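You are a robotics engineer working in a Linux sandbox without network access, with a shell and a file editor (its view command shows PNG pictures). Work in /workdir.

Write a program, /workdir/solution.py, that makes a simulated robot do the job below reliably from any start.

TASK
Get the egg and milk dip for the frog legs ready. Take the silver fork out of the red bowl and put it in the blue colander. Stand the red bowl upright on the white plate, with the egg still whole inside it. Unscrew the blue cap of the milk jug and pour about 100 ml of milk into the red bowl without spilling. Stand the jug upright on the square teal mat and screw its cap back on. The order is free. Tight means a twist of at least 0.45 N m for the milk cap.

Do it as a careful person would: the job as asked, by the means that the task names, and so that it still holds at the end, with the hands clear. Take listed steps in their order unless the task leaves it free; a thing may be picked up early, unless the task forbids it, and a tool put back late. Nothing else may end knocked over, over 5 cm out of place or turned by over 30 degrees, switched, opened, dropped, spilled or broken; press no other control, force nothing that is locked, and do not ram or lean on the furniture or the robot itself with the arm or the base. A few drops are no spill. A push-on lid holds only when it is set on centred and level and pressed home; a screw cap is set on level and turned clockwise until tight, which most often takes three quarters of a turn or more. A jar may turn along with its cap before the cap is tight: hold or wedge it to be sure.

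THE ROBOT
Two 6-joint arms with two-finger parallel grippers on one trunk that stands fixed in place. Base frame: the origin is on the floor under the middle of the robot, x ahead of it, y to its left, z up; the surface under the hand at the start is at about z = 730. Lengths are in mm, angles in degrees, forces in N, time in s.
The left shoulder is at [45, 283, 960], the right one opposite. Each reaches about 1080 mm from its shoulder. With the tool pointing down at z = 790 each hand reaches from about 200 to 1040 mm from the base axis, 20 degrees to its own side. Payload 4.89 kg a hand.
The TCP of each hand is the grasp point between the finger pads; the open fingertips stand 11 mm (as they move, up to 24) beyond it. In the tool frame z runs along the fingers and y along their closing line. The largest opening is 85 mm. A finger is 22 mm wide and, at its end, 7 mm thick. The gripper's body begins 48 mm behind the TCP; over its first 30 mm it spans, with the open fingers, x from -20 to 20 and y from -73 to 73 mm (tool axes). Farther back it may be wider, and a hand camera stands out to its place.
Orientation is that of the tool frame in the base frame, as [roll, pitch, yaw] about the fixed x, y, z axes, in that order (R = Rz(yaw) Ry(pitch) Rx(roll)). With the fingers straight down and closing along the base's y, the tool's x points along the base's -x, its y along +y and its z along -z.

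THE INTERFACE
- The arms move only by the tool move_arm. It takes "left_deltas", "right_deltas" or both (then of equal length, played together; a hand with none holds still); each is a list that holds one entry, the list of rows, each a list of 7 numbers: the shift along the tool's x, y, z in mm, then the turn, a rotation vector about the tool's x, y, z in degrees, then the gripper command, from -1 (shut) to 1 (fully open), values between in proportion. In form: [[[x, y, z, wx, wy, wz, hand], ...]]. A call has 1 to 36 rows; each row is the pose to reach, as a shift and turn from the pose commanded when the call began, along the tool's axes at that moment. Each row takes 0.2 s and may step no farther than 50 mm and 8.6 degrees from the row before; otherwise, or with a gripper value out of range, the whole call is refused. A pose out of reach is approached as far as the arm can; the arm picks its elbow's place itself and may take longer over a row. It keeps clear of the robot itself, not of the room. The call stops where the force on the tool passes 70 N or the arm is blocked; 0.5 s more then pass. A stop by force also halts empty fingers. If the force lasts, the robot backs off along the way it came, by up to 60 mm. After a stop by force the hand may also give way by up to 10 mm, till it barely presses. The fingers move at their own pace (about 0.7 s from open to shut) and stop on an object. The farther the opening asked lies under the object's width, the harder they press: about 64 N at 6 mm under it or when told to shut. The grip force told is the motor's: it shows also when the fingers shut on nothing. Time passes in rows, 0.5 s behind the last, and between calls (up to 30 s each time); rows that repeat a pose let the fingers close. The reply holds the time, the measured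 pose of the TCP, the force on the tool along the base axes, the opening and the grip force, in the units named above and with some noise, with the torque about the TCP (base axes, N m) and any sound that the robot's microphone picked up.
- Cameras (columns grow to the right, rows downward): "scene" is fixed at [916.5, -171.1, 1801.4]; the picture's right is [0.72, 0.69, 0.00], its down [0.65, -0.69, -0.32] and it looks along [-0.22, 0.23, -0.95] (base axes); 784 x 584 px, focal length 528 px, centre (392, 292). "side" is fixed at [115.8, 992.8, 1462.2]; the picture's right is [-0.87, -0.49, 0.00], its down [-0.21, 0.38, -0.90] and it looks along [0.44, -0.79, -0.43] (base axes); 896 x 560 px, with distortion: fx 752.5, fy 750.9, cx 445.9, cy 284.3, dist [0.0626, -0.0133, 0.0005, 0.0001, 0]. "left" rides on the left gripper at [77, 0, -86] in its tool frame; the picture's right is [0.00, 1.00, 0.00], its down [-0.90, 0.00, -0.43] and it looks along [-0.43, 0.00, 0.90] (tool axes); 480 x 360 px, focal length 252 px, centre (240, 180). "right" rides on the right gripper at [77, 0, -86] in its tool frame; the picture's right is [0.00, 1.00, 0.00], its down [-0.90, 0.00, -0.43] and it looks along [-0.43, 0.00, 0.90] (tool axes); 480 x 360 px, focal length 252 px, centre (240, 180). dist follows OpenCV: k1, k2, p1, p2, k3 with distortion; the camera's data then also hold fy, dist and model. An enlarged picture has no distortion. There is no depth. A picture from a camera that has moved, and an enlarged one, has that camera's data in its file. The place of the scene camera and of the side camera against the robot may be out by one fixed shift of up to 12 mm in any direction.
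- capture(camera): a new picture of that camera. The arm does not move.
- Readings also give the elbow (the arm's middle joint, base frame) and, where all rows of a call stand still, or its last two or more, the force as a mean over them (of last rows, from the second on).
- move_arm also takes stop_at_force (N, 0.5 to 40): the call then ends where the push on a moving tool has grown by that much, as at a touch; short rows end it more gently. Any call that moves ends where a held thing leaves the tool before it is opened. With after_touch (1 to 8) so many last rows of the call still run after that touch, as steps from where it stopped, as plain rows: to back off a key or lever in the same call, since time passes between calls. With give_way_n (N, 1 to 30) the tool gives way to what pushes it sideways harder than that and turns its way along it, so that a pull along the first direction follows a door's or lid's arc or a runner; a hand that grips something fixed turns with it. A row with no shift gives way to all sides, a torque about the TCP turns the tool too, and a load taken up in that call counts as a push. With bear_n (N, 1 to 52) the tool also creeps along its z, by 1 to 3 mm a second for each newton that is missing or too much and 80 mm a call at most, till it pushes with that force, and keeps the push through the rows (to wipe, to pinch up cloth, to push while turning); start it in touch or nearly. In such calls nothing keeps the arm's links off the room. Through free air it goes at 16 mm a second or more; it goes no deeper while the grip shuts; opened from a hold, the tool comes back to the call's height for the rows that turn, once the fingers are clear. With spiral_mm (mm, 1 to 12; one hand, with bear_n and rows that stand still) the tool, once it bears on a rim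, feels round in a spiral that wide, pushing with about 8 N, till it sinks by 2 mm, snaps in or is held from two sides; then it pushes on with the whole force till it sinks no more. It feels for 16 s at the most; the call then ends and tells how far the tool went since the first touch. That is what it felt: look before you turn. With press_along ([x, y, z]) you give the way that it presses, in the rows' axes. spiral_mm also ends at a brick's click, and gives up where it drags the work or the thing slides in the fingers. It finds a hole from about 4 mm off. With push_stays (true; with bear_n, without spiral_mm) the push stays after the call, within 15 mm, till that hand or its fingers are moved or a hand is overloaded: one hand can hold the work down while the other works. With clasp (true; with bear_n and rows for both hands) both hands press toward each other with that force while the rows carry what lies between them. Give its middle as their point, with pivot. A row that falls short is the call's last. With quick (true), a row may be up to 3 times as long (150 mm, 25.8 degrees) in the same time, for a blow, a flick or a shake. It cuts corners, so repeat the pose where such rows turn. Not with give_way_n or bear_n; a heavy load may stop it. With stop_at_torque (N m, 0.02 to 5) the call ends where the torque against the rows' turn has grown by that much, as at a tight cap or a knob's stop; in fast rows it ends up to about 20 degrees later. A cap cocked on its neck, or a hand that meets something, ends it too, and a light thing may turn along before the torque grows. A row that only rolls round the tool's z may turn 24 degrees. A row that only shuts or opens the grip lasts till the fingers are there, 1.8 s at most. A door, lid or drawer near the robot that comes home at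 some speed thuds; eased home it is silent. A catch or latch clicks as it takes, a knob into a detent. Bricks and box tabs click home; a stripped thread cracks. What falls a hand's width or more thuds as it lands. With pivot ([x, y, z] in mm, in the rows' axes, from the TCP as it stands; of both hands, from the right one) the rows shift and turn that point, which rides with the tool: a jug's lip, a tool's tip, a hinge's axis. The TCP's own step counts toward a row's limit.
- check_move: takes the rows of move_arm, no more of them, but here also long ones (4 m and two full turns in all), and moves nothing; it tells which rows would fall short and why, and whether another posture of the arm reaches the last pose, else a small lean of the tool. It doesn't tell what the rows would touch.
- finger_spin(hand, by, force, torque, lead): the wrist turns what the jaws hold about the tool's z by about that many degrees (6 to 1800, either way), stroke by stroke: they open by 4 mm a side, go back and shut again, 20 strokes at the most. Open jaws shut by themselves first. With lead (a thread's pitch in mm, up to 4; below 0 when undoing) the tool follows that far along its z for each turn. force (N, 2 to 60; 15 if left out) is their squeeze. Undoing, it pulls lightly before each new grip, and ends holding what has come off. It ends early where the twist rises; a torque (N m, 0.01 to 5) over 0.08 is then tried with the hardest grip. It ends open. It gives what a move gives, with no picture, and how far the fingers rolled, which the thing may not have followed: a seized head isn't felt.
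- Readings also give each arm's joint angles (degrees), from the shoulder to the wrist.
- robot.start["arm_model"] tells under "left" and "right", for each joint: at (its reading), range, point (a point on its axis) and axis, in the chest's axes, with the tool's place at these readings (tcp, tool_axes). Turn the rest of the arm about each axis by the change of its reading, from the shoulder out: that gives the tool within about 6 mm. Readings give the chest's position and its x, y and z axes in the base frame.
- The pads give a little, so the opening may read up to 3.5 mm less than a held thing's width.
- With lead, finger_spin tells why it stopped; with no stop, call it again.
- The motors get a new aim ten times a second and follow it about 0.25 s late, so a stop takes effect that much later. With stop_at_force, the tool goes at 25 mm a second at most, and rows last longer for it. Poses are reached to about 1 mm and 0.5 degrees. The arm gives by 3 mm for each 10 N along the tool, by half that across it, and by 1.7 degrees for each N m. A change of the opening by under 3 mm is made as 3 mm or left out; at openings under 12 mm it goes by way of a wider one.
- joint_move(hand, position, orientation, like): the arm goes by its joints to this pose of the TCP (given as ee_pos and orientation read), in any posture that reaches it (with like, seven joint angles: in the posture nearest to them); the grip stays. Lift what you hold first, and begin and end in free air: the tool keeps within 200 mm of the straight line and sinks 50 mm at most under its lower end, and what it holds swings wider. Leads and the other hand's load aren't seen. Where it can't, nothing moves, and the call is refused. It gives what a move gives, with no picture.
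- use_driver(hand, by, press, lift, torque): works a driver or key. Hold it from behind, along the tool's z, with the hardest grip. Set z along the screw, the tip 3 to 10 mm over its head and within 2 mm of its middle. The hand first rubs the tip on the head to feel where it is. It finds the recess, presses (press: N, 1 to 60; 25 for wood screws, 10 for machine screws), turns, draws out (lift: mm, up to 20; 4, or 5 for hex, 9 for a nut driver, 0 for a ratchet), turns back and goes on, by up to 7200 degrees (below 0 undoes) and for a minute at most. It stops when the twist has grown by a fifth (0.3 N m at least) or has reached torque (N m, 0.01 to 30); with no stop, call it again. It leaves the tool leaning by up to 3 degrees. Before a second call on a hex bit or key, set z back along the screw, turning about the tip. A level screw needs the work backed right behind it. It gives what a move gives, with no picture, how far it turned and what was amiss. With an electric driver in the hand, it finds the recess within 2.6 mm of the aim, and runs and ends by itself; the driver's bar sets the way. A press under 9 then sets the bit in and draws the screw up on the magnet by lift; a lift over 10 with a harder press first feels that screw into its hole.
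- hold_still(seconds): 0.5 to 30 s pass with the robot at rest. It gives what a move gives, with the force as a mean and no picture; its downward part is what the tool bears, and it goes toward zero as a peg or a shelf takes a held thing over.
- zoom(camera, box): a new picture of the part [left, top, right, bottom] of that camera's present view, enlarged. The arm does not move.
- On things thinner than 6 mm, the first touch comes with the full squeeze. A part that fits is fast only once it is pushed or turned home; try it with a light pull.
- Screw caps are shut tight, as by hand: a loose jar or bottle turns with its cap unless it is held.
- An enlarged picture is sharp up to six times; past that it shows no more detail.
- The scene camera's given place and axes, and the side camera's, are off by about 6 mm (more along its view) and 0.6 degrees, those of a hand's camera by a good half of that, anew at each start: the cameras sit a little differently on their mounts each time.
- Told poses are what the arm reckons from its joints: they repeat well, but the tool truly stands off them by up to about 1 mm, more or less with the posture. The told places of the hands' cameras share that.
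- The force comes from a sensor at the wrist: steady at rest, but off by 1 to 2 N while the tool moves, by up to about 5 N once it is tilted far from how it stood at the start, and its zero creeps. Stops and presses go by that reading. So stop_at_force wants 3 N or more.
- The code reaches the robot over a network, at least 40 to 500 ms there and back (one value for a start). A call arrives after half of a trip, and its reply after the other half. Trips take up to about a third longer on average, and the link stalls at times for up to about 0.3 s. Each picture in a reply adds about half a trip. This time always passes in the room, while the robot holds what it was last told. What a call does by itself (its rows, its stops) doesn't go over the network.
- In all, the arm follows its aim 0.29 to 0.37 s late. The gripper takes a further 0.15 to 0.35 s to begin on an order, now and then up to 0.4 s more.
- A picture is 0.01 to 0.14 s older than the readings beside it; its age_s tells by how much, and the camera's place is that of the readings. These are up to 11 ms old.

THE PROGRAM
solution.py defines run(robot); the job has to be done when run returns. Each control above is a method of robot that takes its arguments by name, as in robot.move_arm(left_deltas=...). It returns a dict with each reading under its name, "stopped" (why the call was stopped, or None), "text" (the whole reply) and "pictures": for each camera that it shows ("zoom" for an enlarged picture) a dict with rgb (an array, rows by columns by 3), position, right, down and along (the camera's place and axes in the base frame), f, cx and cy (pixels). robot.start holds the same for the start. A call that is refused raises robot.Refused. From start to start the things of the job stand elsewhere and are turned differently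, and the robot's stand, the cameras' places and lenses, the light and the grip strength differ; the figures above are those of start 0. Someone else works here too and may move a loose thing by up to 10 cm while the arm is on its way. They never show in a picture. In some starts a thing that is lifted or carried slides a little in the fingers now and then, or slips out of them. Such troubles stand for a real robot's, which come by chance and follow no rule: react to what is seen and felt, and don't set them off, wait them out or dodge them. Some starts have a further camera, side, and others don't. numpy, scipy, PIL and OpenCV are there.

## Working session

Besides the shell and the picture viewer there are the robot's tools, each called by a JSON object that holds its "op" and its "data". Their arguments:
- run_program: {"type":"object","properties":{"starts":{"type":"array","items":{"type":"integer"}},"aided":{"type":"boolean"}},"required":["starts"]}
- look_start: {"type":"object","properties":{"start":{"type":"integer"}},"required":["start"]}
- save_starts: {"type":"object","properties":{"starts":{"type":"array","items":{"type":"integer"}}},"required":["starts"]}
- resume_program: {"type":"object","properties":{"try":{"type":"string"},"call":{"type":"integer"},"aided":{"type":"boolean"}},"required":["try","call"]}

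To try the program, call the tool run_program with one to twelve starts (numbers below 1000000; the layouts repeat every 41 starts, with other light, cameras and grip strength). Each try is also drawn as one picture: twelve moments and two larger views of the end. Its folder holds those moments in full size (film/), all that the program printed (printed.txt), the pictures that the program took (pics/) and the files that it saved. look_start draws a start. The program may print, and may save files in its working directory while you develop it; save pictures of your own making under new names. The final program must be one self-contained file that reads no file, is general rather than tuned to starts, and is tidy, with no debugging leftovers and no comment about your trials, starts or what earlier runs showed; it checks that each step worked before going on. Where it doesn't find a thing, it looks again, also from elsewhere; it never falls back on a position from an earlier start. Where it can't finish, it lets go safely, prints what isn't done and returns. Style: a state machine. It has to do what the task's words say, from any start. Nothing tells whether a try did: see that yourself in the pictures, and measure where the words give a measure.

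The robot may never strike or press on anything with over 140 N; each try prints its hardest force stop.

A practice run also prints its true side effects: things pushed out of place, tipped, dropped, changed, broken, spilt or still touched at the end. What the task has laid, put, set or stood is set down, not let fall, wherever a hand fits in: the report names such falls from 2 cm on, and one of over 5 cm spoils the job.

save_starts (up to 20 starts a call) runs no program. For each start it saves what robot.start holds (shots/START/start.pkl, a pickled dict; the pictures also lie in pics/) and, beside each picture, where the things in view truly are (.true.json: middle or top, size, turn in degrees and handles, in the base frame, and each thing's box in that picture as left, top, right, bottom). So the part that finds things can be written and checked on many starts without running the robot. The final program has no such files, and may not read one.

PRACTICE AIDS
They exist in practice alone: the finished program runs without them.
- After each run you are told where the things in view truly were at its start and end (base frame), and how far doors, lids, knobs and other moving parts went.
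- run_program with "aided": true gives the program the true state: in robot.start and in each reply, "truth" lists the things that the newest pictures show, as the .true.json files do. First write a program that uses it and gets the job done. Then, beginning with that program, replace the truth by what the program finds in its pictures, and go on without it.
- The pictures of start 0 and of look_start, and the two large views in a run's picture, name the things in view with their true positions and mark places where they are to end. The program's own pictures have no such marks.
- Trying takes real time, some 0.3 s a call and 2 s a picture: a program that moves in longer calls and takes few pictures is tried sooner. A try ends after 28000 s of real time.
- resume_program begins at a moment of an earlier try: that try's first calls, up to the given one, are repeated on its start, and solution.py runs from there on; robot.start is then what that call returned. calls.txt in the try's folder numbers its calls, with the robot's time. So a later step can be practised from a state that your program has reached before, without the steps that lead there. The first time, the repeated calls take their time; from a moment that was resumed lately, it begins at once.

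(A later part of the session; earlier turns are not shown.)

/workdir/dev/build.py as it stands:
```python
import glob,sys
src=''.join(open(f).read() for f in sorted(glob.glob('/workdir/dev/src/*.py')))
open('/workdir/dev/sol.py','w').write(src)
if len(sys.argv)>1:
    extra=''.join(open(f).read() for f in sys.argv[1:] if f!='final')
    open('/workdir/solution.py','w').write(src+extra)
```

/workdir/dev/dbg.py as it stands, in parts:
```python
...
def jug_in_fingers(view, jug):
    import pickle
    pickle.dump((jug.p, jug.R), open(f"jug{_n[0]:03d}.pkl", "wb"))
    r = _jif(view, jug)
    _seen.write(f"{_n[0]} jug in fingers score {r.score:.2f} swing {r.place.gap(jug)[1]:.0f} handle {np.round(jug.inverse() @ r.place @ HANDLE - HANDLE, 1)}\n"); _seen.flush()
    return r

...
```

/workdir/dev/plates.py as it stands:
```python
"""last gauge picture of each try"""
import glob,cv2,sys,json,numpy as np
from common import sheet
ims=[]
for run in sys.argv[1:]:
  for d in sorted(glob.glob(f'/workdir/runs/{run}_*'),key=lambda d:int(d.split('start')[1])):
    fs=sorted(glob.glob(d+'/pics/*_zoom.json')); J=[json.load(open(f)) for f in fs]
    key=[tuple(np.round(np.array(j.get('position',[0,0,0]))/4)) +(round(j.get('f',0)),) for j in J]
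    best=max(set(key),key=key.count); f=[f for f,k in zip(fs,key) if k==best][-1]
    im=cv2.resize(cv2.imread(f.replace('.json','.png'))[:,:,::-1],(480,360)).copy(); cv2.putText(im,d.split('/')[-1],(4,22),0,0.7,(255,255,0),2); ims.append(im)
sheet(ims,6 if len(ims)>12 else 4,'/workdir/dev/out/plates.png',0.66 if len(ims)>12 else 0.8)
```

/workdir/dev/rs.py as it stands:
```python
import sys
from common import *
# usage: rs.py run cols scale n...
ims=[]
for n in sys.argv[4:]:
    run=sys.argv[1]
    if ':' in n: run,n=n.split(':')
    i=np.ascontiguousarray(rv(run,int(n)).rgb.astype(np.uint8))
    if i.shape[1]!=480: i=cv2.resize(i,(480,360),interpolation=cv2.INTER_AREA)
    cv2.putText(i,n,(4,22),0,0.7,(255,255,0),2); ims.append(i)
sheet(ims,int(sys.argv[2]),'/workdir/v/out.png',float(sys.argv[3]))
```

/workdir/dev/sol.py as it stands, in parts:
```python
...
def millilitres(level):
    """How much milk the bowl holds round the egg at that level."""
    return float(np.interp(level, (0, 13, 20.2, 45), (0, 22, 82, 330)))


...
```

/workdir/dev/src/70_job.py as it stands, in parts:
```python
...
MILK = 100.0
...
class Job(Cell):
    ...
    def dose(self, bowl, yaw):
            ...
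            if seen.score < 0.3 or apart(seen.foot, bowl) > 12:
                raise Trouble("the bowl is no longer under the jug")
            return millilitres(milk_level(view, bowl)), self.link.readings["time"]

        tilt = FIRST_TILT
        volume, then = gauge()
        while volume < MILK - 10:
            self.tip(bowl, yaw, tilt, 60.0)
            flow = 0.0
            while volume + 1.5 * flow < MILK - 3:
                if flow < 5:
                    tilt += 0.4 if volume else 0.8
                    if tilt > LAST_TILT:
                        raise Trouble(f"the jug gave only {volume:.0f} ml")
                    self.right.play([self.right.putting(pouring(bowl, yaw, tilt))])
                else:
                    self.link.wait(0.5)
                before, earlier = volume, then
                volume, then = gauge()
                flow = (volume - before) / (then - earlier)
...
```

{"op": "run_program", "data": {"starts": [66,67,68,69,70,71,72,73,74,75,76,84]}}

```text
start 66: the program ran to its end; ended at 511 s after 256 calls; force stops 0; side effects: none; picture: runs/046_start66/film.png
truly, at the start (base frame, mm): fork middle [844.0, -195.0, 877.0], turned 85.0 degrees; colander middle [820.0, 91.0, 780.0], turned -90.0 degrees; red bowl middle [857.0, -220.0, 861.0], turned -90.0 degrees; dinner plate middle [386.0, -44.0, 742.0], turned -100.0 degrees; milk jug middle [856.0, 282.0, 854.0], turned -66.0 degrees; silicone trivet middle [518.0, 222.0, 732.0], turned 11.0 degrees; heat knob middle [585.0, -390.0, 772.0], turned to 0.0 degrees (shut 0.0, open 240.0); cast iron skillet middle [857.0, -179.0, 844.0], turned 73.0 degrees; hot plate middle [770.0, -275.0, 774.0], turned -90.0 degrees; egg middle [886.0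, -219.0, 849.0], turned 172.0 degrees; milk cap middle [856.0, 282.0, 973.0], turned -66.0 degrees
truly, at the end (base frame, mm): fork middle [813.0, 89.0, 762.0], turned -164.0 degrees; colander middle [818.0, 90.0, 780.0], turned -90.0 degrees; red bowl middle [386.0, -45.0, 775.0], turned -89.0 degrees; dinner plate middle [386.0, -44.0, 742.0], turned -100.0 degrees; milk jug middle [520.0, 217.0, 858.0], turned -95.0 degrees; silicone trivet middle [518.0, 221.0, 732.0], turned 11.0 degrees; milk cap middle [520.0, 217.0, 977.0], turned 175.0 degrees; hot plate plug middle [500.0, -612.0, 812.0], turned 180.0 degrees; dial middle [510.0, 450.0, 778.0], turned to 0.0 degrees (shut 0.0, open 355.0); kitchen scale tare button middle [484.0, 565.0, 749.0], slid to -0.0 (shut 0.0, open 2.0)
truly, parts that move: heat knob turns from 0 (shut) to 240 (open) degrees: 0 at the start, 0 to 0 on the way, 0 at the end; dial turns from 0 (shut) to 355 (open) degrees: 0 at the start, 0 to 0 on the way, 0 at the end; kitchen scale tare button slides from 0 (shut) to 2 (open) mm: -0 at the start, -0 to -0 on the way, -0 at the end
Poured about 108 ml.
The dip is ready.

start 67: the program ran to its end; ended at 494 s after 250 calls; force stops 0; side effects: none; picture: runs/046_start67/film.png
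truly, at the start (base frame, mm): fork middle [844.0, -345.0, 877.0], turned 85.0 degrees; colander middle [820.0, -59.0, 780.0], turned -90.0 degrees; red bowl middle [857.0, -370.0, 861.0], turned -90.0 degrees; dinner plate middle [463.0, -226.0, 742.0], turned -107.0 degrees; milk jug middle [856.0, 132.0, 854.0], turned -66.0 degrees; silicone trivet middle [593.0, 50.0, 732.0], turned -36.0 degrees; milk cap middle [856.0, 132.0, 973.0], turned -66.0 degrees; dial middle [510.0, 300.0, 778.0], turned to 0.0 degrees (shut 0.0, open 355.0); kitchen timer middle [510.0, 300.0, 747.0], turned -90.0 degrees; standing whisk middle [715.0, 434.0, 851.0], turned -90.0 degrees
truly, at the end (base frame, mm): fork middle [811.0, -61.0, 763.0], turned -166.0 degrees; colander middle [819.0, -60.0, 780.0], turned -89.0 degrees; red bowl middle [463.0, -227.0, 775.0], turned -92.0 degrees; dinner plate middle [463.0, -226.0, 742.0], turned -107.0 degrees; milk jug middle [595.0, 49.0, 858.0], turned -108.0 degrees; silicone trivet middle [593.0, 50.0, 732.0], turned -36.0 degrees; tongs middle [285.0, -515.0, 745.0], turned -90.0 degrees
truly, parts that move: dial turns from 0 (shut) to 355 (open) degrees: 0 at the start, 0 to 0 on the way, 0 at the end; kitchen scale tare button slides from 0 (shut) to 2 (open) mm: -0 at the start, -0 to -0 on the way, -0 at the end; heat knob turns from 0 (shut) to 240 (open) degrees: 0 at the start, 0 to 0 on the way, 0 at the end
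Poured about 96 ml.
The dip is ready.

start 68: the program ran to its end; ended at 496 s after 242 calls; force stops 0; side effects: none; picture: runs/046_start68/film.png
truly, at the start (base frame, mm): fork middle [844.0, -245.0, 877.0], turned 85.0 degrees; colander middle [820.0, 41.0, 780.0], turned -90.0 degrees; red bowl middle [857.0, -270.0, 861.0], turned -90.0 degrees; dinner plate middle [472.0, -136.0, 742.0], turned 174.0 degrees; milk jug middle [856.0, 232.0, 854.0], turned -66.0 degrees; silicone trivet middle [407.0, 112.0, 732.0], turned 148.0 degrees; milk cap middle [856.0, 232.0, 973.0], turned -66.0 degrees; dial middle [510.0, 400.0, 778.0], turned to 0.0 degrees (shut 0.0, open 355.0)
truly, at the end (base frame, mm): fork middle [811.0, 41.0, 763.0], turned -166.0 degrees; colander middle [819.0, 41.0, 780.0], turned -90.0 degrees; red bowl middle [471.0, -136.0, 775.0], turned -89.0 degrees; dinner plate middle [472.0, -136.0, 742.0], turned 174.0 degrees; milk jug middle [406.0, 107.0, 858.0], turned -73.0 degrees; silicone trivet middle [407.0, 111.0, 732.0], turned 148.0 degrees; hot plate plug middle [500.0, -662.0, 812.0], turned 180.0 degrees; dial middle [510.0, 400.0, 778.0], turned to 0.0 degrees (shut 0.0, open 355.0); kitchen scale tare button middle [484.0, 515.0, 749.0], slid to -0.0 (shut 0.0, open 2.0); tongs middle [285.0, -415.0, 745.0], turned -90.0 degrees
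truly, parts that move: dial turns from 0 (shut) to 355 (open) degrees: 0 at the start, 0 to 0 on the way, 0 at the end; kitchen scale tare button slides from 0 (shut) to 2 (open) mm: -0 at the start, -0 to -0 on the way, -0 at the end; heat knob turns from 0 (shut) to 240 (open) degrees: 0 at the start, 0 to 0 on the way, 0 at the end
Poured about 94 ml.
The dip is ready.

start 69: the program ran to its end; ended at 567 s after 239 calls; force stops 0; side effects: none; picture: runs/046_start69/film.png
truly, at the start (base frame, mm): fork middle [944.0, -245.0, 877.0], turned 85.0 degrees; colander middle [920.0, 41.0, 780.0], turned -90.0 degrees; red bowl middle [957.0, -270.0, 861.0], turned -90.0 degrees; dinner plate middle [473.0, -103.0, 742.0], turned -176.0 degrees; milk jug middle [956.0, 232.0, 854.0], turned -66.0 degrees; silicone trivet middle [649.0, 97.0, 732.0], turned 71.0 degrees; dial middle [610.0, 400.0, 778.0], turned to 0.0 degrees (shut 0.0, open 355.0)
truly, at the end (base frame, mm): fork middle [909.0, 39.0, 763.0], turned -166.0 degrees; colander middle [918.0, 40.0, 780.0], turned -89.0 degrees; red bowl middle [473.0, -102.0, 775.0], turned -89.0 degrees; dinner plate middle [473.0, -103.0, 742.0], turned -176.0 degrees; milk jug middle [649.0, 93.0, 858.0], turned -107.0 degrees; silicone trivet middle [649.0, 97.0, 732.0], turned 71.0 degrees; tongs middle [385.0, -415.0, 745.0], turned -90.0 degrees
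truly, parts that move: dial turns from 0 (shut) to 355 (open) degrees: 0 at the start, 0 to 0 on the way, 0 at the end; heat knob turns from 0 (shut) to 240 (open) degrees: 0 at the start, 0 to 0 on the way, 0 at the end
Poured about 96 ml.
The dip is ready.

start 70: the program ran to its end; ended at 506 s after 243 calls; force stops 0; side effects: none; picture: runs/046_start70/film.png
truly, at the start (base frame, mm): fork middle [894.0, -295.0, 877.0], turned 85.0 degrees; colander middle [870.0, -9.0, 780.0], turned -90.0 degrees; red bowl middle [907.0, -320.0, 861.0], turned -90.0 degrees; dinner plate middle [461.0, -125.0, 742.0], turned 149.0 degrees; milk jug middle [906.0, 182.0, 854.0], turned -66.0 degrees; silicone trivet middle [491.0, 210.0, 732.0], turned -176.0 degrees
truly, at the end (base frame, mm): fork middle [861.0, -9.0, 763.0], turned -167.0 degrees; colander middle [877.0, -6.0, 780.0], turned -92.0 degrees; red bowl middle [461.0, -125.0, 775.0], turned -93.0 degrees; dinner plate middle [461.0, -125.0, 742.0], turned 149.0 degrees; milk jug middle [493.0, 203.0, 858.0], turned -94.0 degrees; silicone trivet middle [491.0, 210.0, 732.0], turned -176.0 degrees; milk cap middle [493.0, 203.0, 977.0], turned 174.0 degrees; tongs middle [335.0, -465.0, 745.0], turned -90.0 degrees; hot plate plug middle [550.0, -712.0, 812.0], turned 180.0 degrees
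truly, parts that move: dial turns from 0 (shut) to 355 (open) degrees: 0 at the start, 0 to 0 on the way, 0 at the end; kitchen scale tare button slides from 0 (shut) to 2 (open) mm: -0 at the start, -0 to -0 on the way, -0 at the end; heat knob turns from 0 (shut) to 240 (open) degrees: 0 at the start, 0 to 0 on the way, 0 at the end
Poured about 100 ml.
The dip is ready.

start 71: the program ran to its end; ended at 540 s after 237 calls; force stops 0; side effects: none; picture: runs/046_start71/film.png
truly, at the start (base frame, mm): fork middle [844.0, -245.0, 877.0], turned 85.0 degrees; colander middle [820.0, 41.0, 780.0], turned -90.0 degrees; red bowl middle [857.0, -270.0, 861.0], turned -90.0 degrees; dinner plate middle [357.0, -121.0, 742.0], turned 32.0 degrees; milk jug middle [856.0, 232.0, 854.0], turned -66.0 degrees; silicone trivet middle [522.0, 253.0, 732.0], turned 73.0 degrees; milk cap middle [856.0, 232.0, 973.0], turned -66.0 degrees; dial middle [510.0, 400.0, 778.0], turned to 0.0 degrees (shut 0.0, open 355.0)
truly, at the end (base frame, mm): fork middle [811.0, 41.0, 763.0], turned -166.0 degrees; colander middle [819.0, 41.0, 780.0], turned -90.0 degrees; red bowl middle [357.0, -122.0, 775.0], turned -89.0 degrees; dinner plate middle [357.0, -121.0, 742.0], turned 32.0 degrees; milk jug middle [522.0, 252.0, 858.0], turned -91.0 degrees; silicone trivet middle [522.0, 253.0, 732.0], turned 73.0 degrees; milk cap middle [522.0, 252.0, 977.0], turned 180.0 degrees; hot plate plug middle [500.0, -662.0, 812.0], turned 180.0 degrees; dial middle [510.0, 400.0, 778.0], turned to 0.0 degrees (shut 0.0, open 355.0); kitchen scale tare button middle [484.0, 515.0, 749.0], slid to -0.0 (shut 0.0, open 2.0); tongs middle [285.0, -415.0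, 745.0], turned -90.0 degrees
truly, parts that move: dial turns from 0 (shut) to 355 (open) degrees: 0 at the start, 0 to 0 on the way, 0 at the end; kitchen scale tare button slides from 0 (shut) to 2 (open) mm: -0 at the start, -0 to -0 on the way, -0 at the end; heat knob turns from 0 (shut) to 240 (open) degrees: 0 at the start, 0 to 0 on the way, 0 at the end
Poured about 92 ml.
The dip is ready.

start 72: the program ran to its end; ended at 572 s after 253 calls; force stops 0; side effects: none; picture: runs/046_start72/film.png
truly, at the start (base frame, mm): fork middle [844.0, -245.0, 877.0], turned 85.0 degrees; colander middle [820.0, 41.0, 780.0], turned -90.0 degrees; red bowl middle [857.0, -270.0, 861.0], turned -90.0 degrees; dinner plate middle [420.0, -103.0, 742.0], turned -2.0 degrees; milk jug middle [856.0, 232.0, 854.0], turned -66.0 degrees; silicone trivet middle [478.0, 237.0, 732.0], turned 15.0 degrees; milk cap middle [856.0, 232.0, 973.0], turned -66.0 degrees; dial middle [510.0, 400.0, 778.0], turned to 0.0 degrees (shut 0.0, open 355.0)
truly, at the end (base frame, mm): fork middle [807.0, 40.0, 763.0], turned -165.0 degrees; colander middle [818.0, 40.0, 780.0], turned -89.0 degrees; red bowl middle [420.0, -104.0, 775.0], turned -89.0 degrees; dinner plate middle [420.0, -103.0, 742.0], turned -2.0 degrees; milk jug middle [478.0, 233.0, 858.0], turned -91.0 degrees; silicone trivet middle [478.0, 237.0, 732.0], turned 16.0 degrees; milk cap middle [478.0, 233.0, 977.0], turned -179.0 degrees; hot plate plug middle [500.0, -662.0, 812.0], turned 180.0 degrees; dial middle [510.0, 400.0, 778.0], turned to 0.0 degrees (shut 0.0, open 355.0); kitchen scale tare button middle [484.0, 515.0, 749.0], slid to -0.0 (shut 0.0, open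 2.0); tongs middle [285.0, -415.0, 745.0], turned -90.0 degrees
truly, parts that move: dial turns from 0 (shut) to 355 (open) degrees: 0 at the start, 0 to 0 on the way, 0 at the end; kitchen scale tare button slides from 0 (shut) to 2 (open) mm: -0 at the start, -0 to -0 on the way, -0 at the end; heat knob turns from 0 (shut) to 240 (open) degrees: 0 at the start, 0 to 0 on the way, 0 at the end
Poured about 110 ml.
The dip is ready.

start 73: the program ran to its end; ended at 507 s after 246 calls; force stops 0; side effects: none; picture: runs/046_start73/film.png
truly, at the start (base frame, mm): fork middle [944.0, -345.0, 877.0], turned 85.0 degrees; colander middle [920.0, -59.0, 780.0], turned -90.0 degrees; red bowl middle [957.0, -370.0, 861.0], turned -90.0 degrees; dinner plate middle [517.0, -192.0, 742.0], turned 153.0 degrees; milk jug middle [956.0, 132.0, 854.0], turned -66.0 degrees; silicone trivet middle [423.0, 81.0, 732.0], turned -175.0 degrees
truly, at the end (base frame, mm): fork middle [914.0, -59.0, 762.0], turned -164.0 degrees; colander middle [919.0, -59.0, 780.0], turned -90.0 degrees; red bowl middle [517.0, -192.0, 775.0], turned -92.0 degrees; dinner plate middle [517.0, -192.0, 742.0], turned 153.0 degrees; milk jug middle [427.0, 78.0, 858.0], turned -85.0 degrees; silicone trivet middle [423.0, 81.0, 732.0], turned -175.0 degrees; tongs middle [385.0, -515.0, 745.0], turned -90.0 degrees
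truly, parts that move: dial turns from 0 (shut) to 355 (open) degrees: 0 at the start, 0 to 0 on the way, 0 at the end; kitchen scale tare button slides from 0 (shut) to 2 (open) mm: -0 at the start, -0 to -0 on the way, -0 at the end; heat knob turns from 0 (shut) to 240 (open) degrees: 0 at the start, 0 to 0 on the way, 0 at the end
Poured about 100 ml.
The dip is ready.

start 74: the program ran to its end; ended at 546 s after 259 calls; force stops 0; side effects: none; picture: runs/046_start74/film.png
truly, at the start (base frame, mm): fork middle [845.0, -245.0, 877.0], turned 85.0 degrees; colander middle [820.0, 41.0, 780.0], turned -90.0 degrees; red bowl middle [857.0, -270.0, 861.0], turned -90.0 degrees; dinner plate middle [433.0, -5.0, 742.0], turned -3.0 degrees; milk jug middle [856.0, 232.0, 854.0], turned -66.0 degrees; silicone trivet middle [683.0, 275.0, 732.0], turned -173.0 degrees; milk cap middle [856.0, 232.0, 973.0], turned -66.0 degrees; dial middle [510.0, 400.0, 778.0], turned to 0.0 degrees (shut 0.0, open 355.0); standing whisk middle [715.0, 534.0, 851.0], turned -90.0 degrees; kitchen timer middle [510.0, 400.0, 747.0], turned -90.0 degrees; paper towel roll middle [837.0, 477.0, 880.0], turned -90.0 degrees; cast iron skillet middle [857.0, -229.0, 844.0], turned 73.0 degrees
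truly, at the end (base frame, mm): fork middle [810.0, 41.0, 763.0], turned -167.0 degrees; colander middle [819.0, 41.0, 780.0], turned -90.0 degrees; red bowl middle [433.0, -5.0, 775.0], turned -90.0 degrees; dinner plate middle [433.0, -5.0, 742.0], turned -3.0 degrees; milk jug middle [678.0, 275.0, 858.0], turned -94.0 degrees; silicone trivet middle [682.0, 275.0, 732.0], turned -173.0 degrees; hot plate plug middle [500.0, -662.0, 812.0], turned -180.0 degrees; dial middle [510.0, 400.0, 778.0], turned to 0.0 degrees (shut 0.0, open 355.0); kitchen scale tare button middle [484.0, 515.0, 749.0], slid to -0.0 (shut 0.0, open 2.0); milk cap middle [678.0, 275.0, 977.0], turned 175.0 degrees; tongs middle [285.0, -415.0, 745.0], turned -90.0 degrees
truly, parts that move: dial turns from 0 (shut) to 355 (open) degrees: 0 at the start, 0 to 0 on the way, 0 at the end; kitchen scale tare button slides from 0 (shut) to 2 (open) mm: -0 at the start, -0 to -0 on the way, -0 at the end; heat knob turns from 0 (shut) to 240 (open) degrees: 0 at the start, 0 to 0 on the way, 0 at the end
Poured about 102 ml.
The dip is ready.

start 75: the program ran to its end; ended at 552 s after 245 calls; force stops 0; side effects: none; picture: runs/046_start75/film.png
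truly, at the start (base frame, mm): fork middle [844.0, -245.0, 877.0], turned 85.0 degrees; colander middle [820.0, 41.0, 780.0], turned -90.0 degrees; red bowl middle [857.0, -270.0, 861.0], turned -90.0 degrees; dinner plate middle [474.0, -305.0, 742.0], turned -88.0 degrees; milk jug middle [856.0, 232.0, 854.0], turned -66.0 degrees; silicone trivet middle [432.0, 128.0, 732.0], turned -93.0 degrees
truly, at the end (base frame, mm): fork middle [812.0, 39.0, 763.0], turned -164.0 degrees; colander middle [819.0, 40.0, 780.0], turned -90.0 degrees; red bowl middle [474.0, -306.0, 775.0], turned -89.0 degrees; dinner plate middle [474.0, -305.0, 742.0], turned -88.0 degrees; milk jug middle [433.0, 121.0, 858.0], turned -79.0 degrees; silicone trivet middle [432.0, 127.0, 732.0], turned -93.0 degrees; hot plate plug middle [500.0, -662.0, 812.0], turned 180.0 degrees; dial middle [510.0, 400.0, 778.0], turned to 0.0 degrees (shut 0.0, open 355.0); kitchen scale tare button middle [484.0, 515.0, 749.0], slid to -0.0 (shut 0.0, open 2.0); tongs middle [285.0, -415.0, 745.0], turned -90.0 degrees; milk cap middle [433.0, 121.0, 977.0], turned -172.0 degrees
truly, parts that move: dial turns from 0 (shut) to 355 (open) degrees: 0 at the start, 0 to 0 on the way, 0 at the end; kitchen scale tare button slides from 0 (shut) to 2 (open) mm: -0 at the start, -0 to -0 on the way, -0 at the end; heat knob turns from 0 (shut) to 240 (open) degrees: 0 at the start, 0 to 0 on the way, 0 at the end
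Poured about 95 ml.
The dip is ready.

start 76: the program ran to its end; ended at 511 s after 252 calls; force stops 0; side effects: none; picture: runs/046_start76/film.png
truly, at the start (base frame, mm): fork middle [895.0, -195.0, 877.0], turned 85.0 degrees; colander middle [870.0, 91.0, 780.0], turned -90.0 degrees; red bowl middle [907.0, -220.0, 861.0], turned -90.0 degrees; dinner plate middle [447.0, 18.0, 742.0], turned 73.0 degrees; milk jug middle [906.0, 282.0, 854.0], turned -66.0 degrees; silicone trivet middle [439.0, 230.0, 732.0], turned 175.0 degrees
truly, at the end (base frame, mm): fork middle [862.0, 93.0, 762.0], turned -165.0 degrees; colander middle [869.0, 91.0, 780.0], turned -90.0 degrees; red bowl middle [447.0, 18.0, 775.0], turned -87.0 degrees; dinner plate middle [447.0, 18.0, 742.0], turned 73.0 degrees; milk jug middle [442.0, 233.0, 858.0], turned -72.0 degrees; silicone trivet middle [438.0, 230.0, 732.0], turned 175.0 degrees; milk cap middle [442.0, 233.0, 977.0], turned -162.0 degrees; hot plate plug middle [550.0, -612.0, 812.0], turned -180.0 degrees; dial middle [560.0, 450.0, 778.0], turned to 0.0 degrees (shut 0.0, open 355.0)
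truly, parts that move: dial turns from 0 (shut) to 355 (open) degrees: 0 at the start, 0 to 0 on the way, 0 at the end; kitchen scale tare button slides from 0 (shut) to 2 (open) mm: -0 at the start, -0 to -0 on the way, -0 at the end; heat knob turns from 0 (shut) to 240 (open) degrees: 0 at the start, 0 to 0 on the way, 0 at the end
Poured about 118 ml.
The dip is ready.

start 84: the program ran to its end; ended at 544 s after 247 calls; force stops 0; side effects: none; picture: runs/046_start84/film.png
truly, at the start (base frame, mm): fork middle [844.0, -195.0, 877.0], turned 85.0 degrees; colander middle [820.0, 91.0, 780.0], turned -90.0 degrees; red bowl middle [857.0, -220.0, 861.0], turned -90.0 degrees; dinner plate middle [360.0, 152.0, 742.0], turned -74.0 degrees; milk jug middle [856.0, 282.0, 854.0], turned -66.0 degrees; silicone trivet middle [576.0, 60.0, 732.0], turned -18.0 degrees; milk cap middle [856.0, 282.0, 973.0], turned -66.0 degrees; dial middle [510.0, 450.0, 778.0], turned to 0.0 degrees (shut 0.0, open 355.0); standing whisk middle [715.0, 584.0, 851.0], turned -90.0 degrees; paper towel roll middle [838.0, 527.0, 880.0], turned -90.0 degrees; kitchen timer middle [510.0, 450.0, 747.0], turned -90.0 degrees
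truly, at the end (base frame, mm): fork middle [812.0, 93.0, 763.0], turned -167.0 degrees; colander middle [819.0, 91.0, 780.0], turned -90.0 degrees; red bowl middle [360.0, 152.0, 775.0], turned -88.0 degrees; dinner plate middle [360.0, 152.0, 742.0], turned -74.0 degrees; milk jug middle [574.0, 55.0, 858.0], turned -104.0 degrees; silicone trivet middle [575.0, 60.0, 732.0], turned -18.0 degrees; hot plate plug middle [500.0, -612.0, 812.0], turned 180.0 degrees; dial middle [510.0, 450.0, 778.0], turned to 0.0 degrees (shut 0.0, open 355.0); kitchen scale tare button middle [484.0, 565.0, 749.0], slid to -0.0 (shut 0.0, open 2.0)
truly, parts that move: dial turns from 0 (shut) to 355 (open) degrees: 0 at the start, 0 to 0 on the way, 0 at the end; kitchen scale tare button slides from 0 (shut) to 2 (open) mm: -0 at the start, -0 to -0 on the way, -0 at the end; heat knob turns from 0 (shut) to 240 (open) degrees: 0 at the start, 0 to 0 on the way, 0 at the end
Poured about 93 ml.
The dip is ready.
```

```bash
cd /workdir/dev; python3 plates.py 046; cd ../runs; for d in 046_*; do echo $d $(grep -h "fingers" $d/seen.txt | sed -E 's/^[0-9]+ //; s/ in fingers score//; s/ +/ /g' | tr '\n' ';') $(grep -c MOVED $d/seen.txt); done; grep -h MOVED 046_*/seen.txt; echo; tail -22 046_start76/milk.txt | tr '\n' ';'; echo;  tail -16 046_start72/milk.txt | tr '\n' ';'
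```

```text
046_start66 jug 0.60 swing 2 handle [ 0. 0. -0.];jug 0.61 swing 0 handle [-0. 0. -2.];cap 0.77 [-0.6 0.2 -0.6]; 4
046_start67 jug 0.73 swing 1 handle [ 1.9 -0. -4. ];jug 0.64 swing 0 handle [0. 0. 0.];cap 0.71 [ 1.4 -0.8 -0.4]; 0
046_start68 jug 0.64 swing 1 handle [ 0.1 -0. -4. ];jug 0.57 swing 0 handle [ 0. -0. -6.];cap 0.75 [-1. 1.7 -0.4]; 1
046_start69 jug 0.70 swing 2 handle [ 2.1 0. -3.9];jug 0.61 swing 1 handle [ 2.1 0. -4. ];cap 0.73 [ 0.5 -0. -0.5]; 0
046_start70 jug 0.70 swing 1 handle [ 1.9 0. -4. ];jug 0.62 swing 4 handle [-0.1 0. -2. ];cap 0.33 [ 1.6 0.1 16.4]; 4
046_start71 jug 0.63 swing 0 handle [-0. 0. -4.];jug 0.59 swing 0 handle [ 0. -0. -4.];cap 0.79 [ 0. -0.8 -0.9]; 6
046_start72 jug 0.63 swing 3 handle [ 2.3 -0. -5.9];jug 0.60 swing 2 handle [ 2.1 0. -3.9];cap 0.75 [-0.7 0.3 -0.6]; 0
046_start73 jug 0.69 swing 1 handle [ 1.9 0. -8. ];jug 0.58 swing 0 handle [-0. 0. -4.];cap 0.80 [ 0.1 -0. -1.5]; 0
046_start74 jug 0.70 swing 0 handle [-0. 0. -4.];jug 0.58 swing 1 handle [-0.1 -0. -8. ];cap 0.86 [ 0.7 0.2 -1. ]; 0
046_start75 jug 0.60 swing 0 handle [ 2. -0. -4.];jug 0.56 swing 1 handle [-0.1 0. -8. ];cap 0.82 [-0.7 0.9 -0.5]; 3
046_start76 jug 0.64 swing 1 handle [-0. 0. 0.];jug 0.46 swing 1 handle [ 4.2 -0. -9.9];cap 0.83 [-0.2 0.9 -0.4]; 5
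046_start84 jug 0.60 swing 1 handle [ 2. -0. 2.];jug 0.64 swing 0 handle [-0. 0. -6.];cap 0.80 [ 1.2 0.8 -0.9]; 1
9 left teal mat [523.5, 209.3, 730.0] -> [520.2, 221.8, 730.0] MOVED 13
28 scene teal mat [518.0, 221.8, 730.0] -> [523.5, 209.2, 730.0] MOVED 14
46 scene white plate [385.3, -44.3, 730.0] -> [389.8, -55.7, 730.0] MOVED 12
102 left jug's cap [860.7, 270.3, 730.0] -> [856.3, 281.4, 730.0] MOVED 12
9 left teal mat [400.4, 104.5, 730.0] -> [407.3, 114.9, 730.0] MOVED 12
9 left teal mat [489.9, 196.7, 730.0] -> [493.2, 214.5, 730.0] MOVED 18
28 scene teal mat [491.9, 210.0, 730.0] -> [490.1, 196.4, 730.0] MOVED 14
31 right white plate [460.3, -138.2, 730.0] -> [464.5, -121.1, 730.0] MOVED 18
46 scene white plate [461.5, -124.1, 730.0] -> [459.9, -138.1, 730.0] MOVED 14
9 left teal mat [508.8, 248.2, 730.0] -> [520.6, 252.6, 730.0] MOVED 13
28 scene teal mat [521.8, 253.4, 730.0] -> [508.9, 248.2, 730.0] MOVED 14
46 scene white plate [356.4, -120.7, 730.0] -> [343.0, -125.4, 730.0] MOVED 14
49 right red bowl [839.7, -274.2, 833.1] -> [856.5, -270.2, 823.1] MOVED 17
74 right blue colander [806.3, 36.8, 730.0] -> [818.9, 41.5, 730.0] MOVED 13
101 left jug's cap [843.8, 226.6, 730.0] -> [856.8, 231.4, 730.0] MOVED 14
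9 left teal mat [440.6, 120.5, 730.0] -> [428.9, 130.5, 730.0] MOVED 15
31 right white plate [485.3, -313.9, 730.0] -> [476.2, -302.2, 730.0] MOVED 15
46 scene white plate [474.0, -305.0, 730.0] -> [484.8, -313.9, 730.0] MOVED 14
9 left teal mat [419.9, 234.2, 730.0] -> [435.2, 231.6, 730.0] MOVED 15
28 scene teal mat [438.6, 230.5, 730.0] -> [420.1, 234.1, 730.0] MOVED 19
31 right white plate [427.5, 18.9, 730.0] -> [446.5, 15.2, 730.0] MOVED 19
46 scene white plate [446.9, 18.3, 730.0] -> [427.4, 18.9, 730.0] MOVED 20
74 right blue colander [856.3, 94.2, 730.0] -> [869.9, 91.5, 730.0] MOVED 14
46 scene white plate [359.3, 152.5, 730.0] -> [350.4, 143.8, 730.0] MOVED 12

360.6 tilt 87.9 level 0.0;361.7 tilt 88.9 level 0.0;362.9 tilt 89.4 level 0.0;364.0 tilt 90.5 level 0.0;365.1 tilt 91.0 level 0.0;366.1 tilt 92.0 level 0.0;367.2 tilt 93.1 level 0.0;368.4 tilt 93.6 level 0.0;369.5 tilt 94.1 level 0.0;370.6 tilt 95.3 level 0.0;371.7 tilt 96.3 level 10.8;372.9 tilt 96.3 level 14.7;374.1 tilt 96.3 level 17.1;375.4 tilt 96.3 level 18.8;376.6 tilt 96.4 level 19.4;377.7 tilt 96.4 level 19.2;378.8 tilt 96.4 level 19.3;379.9 tilt 97.3 level 19.7;381.1 tilt 97.5 level 19.7;382.2 tilt 98.2 level 20.4;383.4 tilt 98.3 level 22.6;390.3 tilt 88.0 level 23.8;
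411.8 tilt 93.2 level 0.9;413.5 tilt 94.1 level 6.2;415.3 tilt 94.2 level 11.8;417.1 tilt 94.2 level 13.0;418.8 tilt 94.5 level 13.5;420.6 tilt 94.7 level 14.2;422.4 tilt 95.4 level 16.0;424.2 tilt 95.4 level 17.8;426.1 tilt 95.4 level 19.2;427.9 tilt 95.4 level 19.2;429.6 tilt 95.4 level 19.4;431.3 tilt 96.1 level 19.8;433.0 tilt 96.1 level 20.6;434.8 tilt 96.9 level 21.0;436.5 tilt 97.2 level 22.0;444.3 tilt 87.5 level 23.0;
```

View /workdir/dev/out/plates.png

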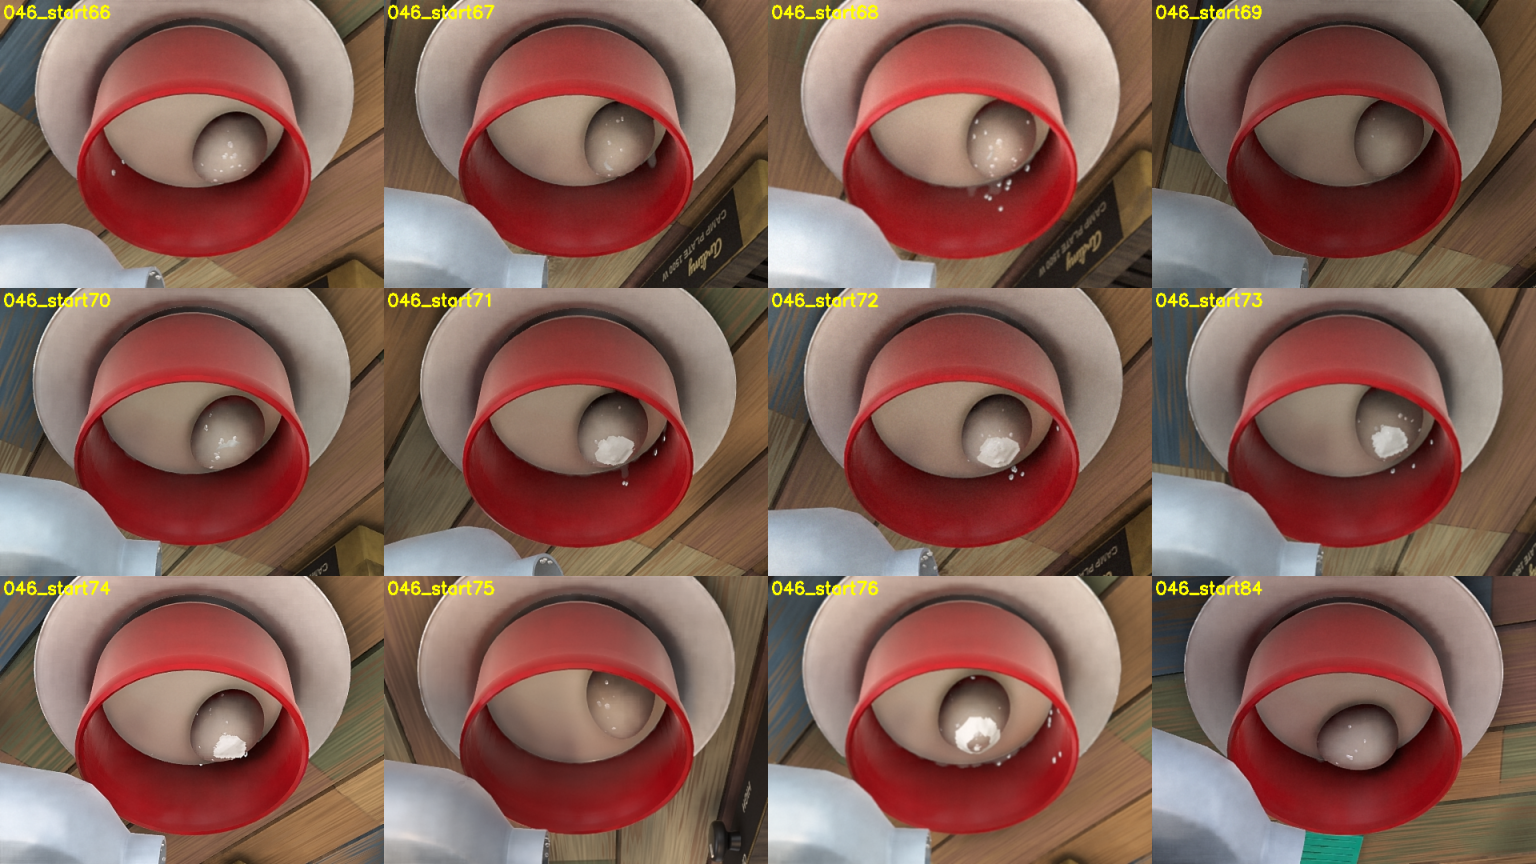

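```bash
cd /workdir/runs; grep -h "Poured" 02[3-9]*/printed.txt 03*/printed.txt 04*/printed.txt | awk '{print $3}' | sort -n | tr '\n' ' '; echo; python3 - <<'EOF'
import glob,numpy as np,sys
sys.path.insert(0,'/workdir/dev')
from sol import millilitres
for d in sorted(glob.glob('046*/milk.txt')):
    R=np.array([[float(x) for x in l.split()[::2]] for l in open(d)])
    k=max(np.argmax(R[:,2]>0)-2,0)
    print(d[9:11],'dt %.1f'%np.median(np.diff(R[:,0])),' '.join(f'{t:.1f}:{millilitres(l):.0f}' for _,t,l in R[k:]))
EOF
```

```text
91 92 92 92 92 92 92 93 94 94 94 94 94 94 94 94 94 95 95 96 96 96 96 96 96 96 96 96 96 98 98 98 98 98 98 98 98 98 98 98 98 99 100 100 100 100 100 100 100 100 100 100 101 102 102 102 102 102 102 104 104 104 104 104 106 106 107 108 110 110 118 
66 dt 1.2 92.6:0 93.9:0 94.1:14 94.1:22 94.1:22 95.0:54 84.7:52 94.5:50 95.5:52 95.5:62 95.6:71 95.6:79 95.6:83 95.9:88 96.3:90 97.2:98 86.8:108
67 dt 1.0 90.2:0 91.6:0 91.8:12 91.8:16 92.3:14 92.6:20 92.8:21 93.2:25 93.5:42 93.5:45 94.2:37 94.4:74 84.2:72 94.2:80 95.0:84 95.1:90 85.2:96
68 dt 1.2 91.4:0 91.9:0 92.7:5 93.4:22 93.5:29 93.5:45 93.5:68 93.5:72 93.7:75 93.8:75 94.4:75 94.7:92 84.9:94
69 dt 1.7 91.3:0 91.8:0 92.8:16 92.8:21 93.4:57 93.4:62 93.6:69 93.8:74 94.7:74 94.7:96 84.8:96
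70 dt 1.2 91.2:0 91.7:0 93.1:9 93.1:33 93.1:60 93.1:67 93.2:71 93.1:73 93.2:76 94.4:79 94.4:80 94.6:86 95.4:100 85.2:100
71 dt 1.5 90.8:0 92.0:0 93.0:7 93.2:22 93.2:25 93.4:39 93.4:39 94.3:62 94.4:75 94.4:75 94.4:94 84.4:92
72 dt 1.7 91.7:0 92.9:0 93.2:2 94.1:10 94.2:20 94.2:22 94.5:26 94.7:32 95.4:47 95.4:62 95.4:74 95.4:74 95.4:75 96.1:79 96.1:86 96.9:90 97.2:100 87.5:110
73 dt 1.1 89.4:0 90.3:0 91.3:13 91.3:16 91.8:22 91.8:24 91.7:50 91.7:47 92.4:52 92.9:66 92.9:90 83.1:80 93.1:84 93.1:89 93.7:94 83.7:100
74 dt 1.3 91.1:0 92.2:0 93.0:13 93.0:25 93.0:26 93.1:45 93.0:51 93.7:59 93.7:77 83.7:73 93.5:74 94.2:75 94.5:83 94.5:90 84.3:90 94.2:94 95.2:98 84.7:102
75 dt 1.5 92.8:0 93.7:0 94.4:21 94.4:33 94.4:54 94.4:52 95.0:66 95.0:72 95.0:74 95.6:83 95.7:96 85.5:95
76 dt 1.1 94.1:0 95.3:0 96.3:18 96.3:36 96.3:56 96.3:70 96.4:75 96.4:74 96.4:74 97.3:78 97.5:78 98.2:84 98.3:106 88.0:118
84 dt 1.4 88.9:0 89.8:0 90.3:12 90.2:20 90.2:21 90.7:21 91.1:30 91.1:45 91.1:42 92.0:54 92.0:60 92.0:65 92.0:82 82.7:79 92.8:80 92.9:89 82.6:93
```

```bash
cd /workdir/dev; grep "cap in" ../runs/046_start70/seen.txt; grep -E " left p" ../runs/046_start70/log.txt | awk '{print $1,$4,$6,$7,$8,$9,$10}' | sed -n '/spin<unscrew/,$p' | cut -c1-120; n=$(grep "cap in" ../runs/046_start70/seen.txt | cut -d' ' -f1); python3 rs.py 046_start70 2 1 $n $(grep "jug in" ../runs/046_start70/seen.txt | cut -d' ' -f1 | tail -1)
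```

```text
225 cap in fingers score 0.33 [ 1.6  0.1 16.4]
134 spin<unscrew<run<run<<module><_run_code p[488, 211, 1000] w42.5 g66.6
135 play<grip<take<lift_cap<unscrew<run p[488, 211, 1000] w42.5 g67.0
136 play<grip<take<lift_cap<unscrew<run p[488, 211, 1000] w42.5 g23.5
137 play<follow<go<lift_cap<unscrew<run p[487, 211, 1060] w42.5 g23.4
138 play<follow<travel<locate<lift_cap<unscrew p[487, 211, 1090] w42.5 g23.7
139 play<follow<travel<locate<lift_cap<unscrew p[551, 198, 1091] w42.5 g23.4
141 play<follow<travel<pour<run<run p[360, 520, 1170] w42.5 g23.8
145 play<follow<travel<pour<run<run p[382, 9, 1090] w42.5 g23.6
146 play<follow<travel<pour<run<run p[383, 10, 1042] w42.5 g23.6
199 play<follow<travel<pour<run<run p[382, 10, 1090] w42.5 g23.7
200 play<follow<travel<pour<run<run p[357, 520, 1169] w42.1 g21.7
205 play<follow<travel<mat_under<return_jug<run p[335, 237, 1094] w42.1 g21.1
213 play<follow<travel<locate<check_jug_on_mat<return_jug p[537, 202, 1097] w42.1 g19.7
222 play<follow<travel<locate<screw_on<run p[551, 199, 1091] w42.1 g20.1
224 play<follow<travel<screw_on<run<run p[493, 209, 1080] w42.1 g20.2
226 play<follow<go<lower<screw_on<run p[492, 209, 1023] w42.1 g20.4
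227 play<feel<lower<screw_on<run<run p[491, 209, 986] w42.1 g20.2
228 play<grip<let_go<screw_on<run<run p[491, 209, 986] w55.0 g0.0
229 play<follow<go<screw_on<run<run p[492, 209, 995] w55.0 g0.0
230 spin<screw_on<run<run<<module><_run_code p[492, 207, 992] w62.4 g0.0
231 play<grip<let_go<leave<screw_on<run p[492, 207, 992] w65.1 g0.0
232 play<follow<go<leave<screw_on<run p[493, 207, 1068] w65.1 g0.0
235 play<follow<travel<locate<screw_on<run p[536, 201, 1107] w85.0 g0.1
237 play<follow<travel<review<run<run p[360, 520, 1171] w85.0 g0.1
```

View /workdir/v/out.png

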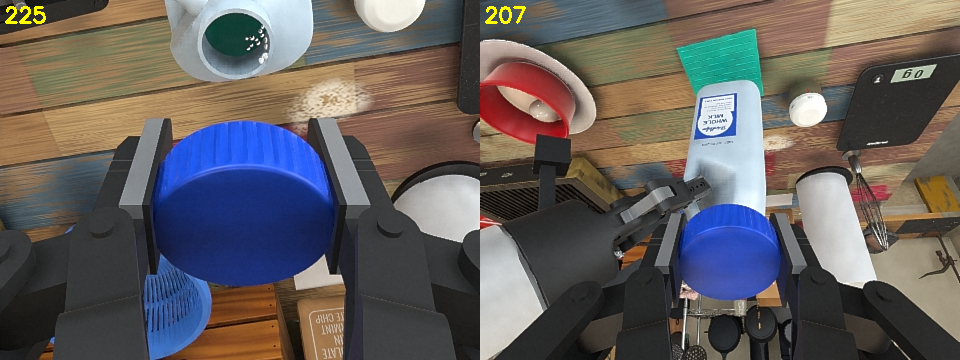

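```bash
cd /workdir/dev; python3 - <<'EOF'
p='src/70_job.py'; s=open(p).read()
old='''            flow = 0.0
            while volume + 1.5 * flow < MILK - 3:
                if flow < 5:
'''
new='''            flow, nudged = 0.0, False
            while volume + 1.5 * flow < MILK - 3:
                nudged = flow < 5 and not (nudged and volume > 40)
                if nudged:
'''
assert old in s
s=s.replace(old,new)
open(p,'w').write(s)
EOF
python3 build.py dbg.py; python3 dry.py 5 | cut -c1-200
```

```text
seed 0 start 5 None  264 495 {} []
```

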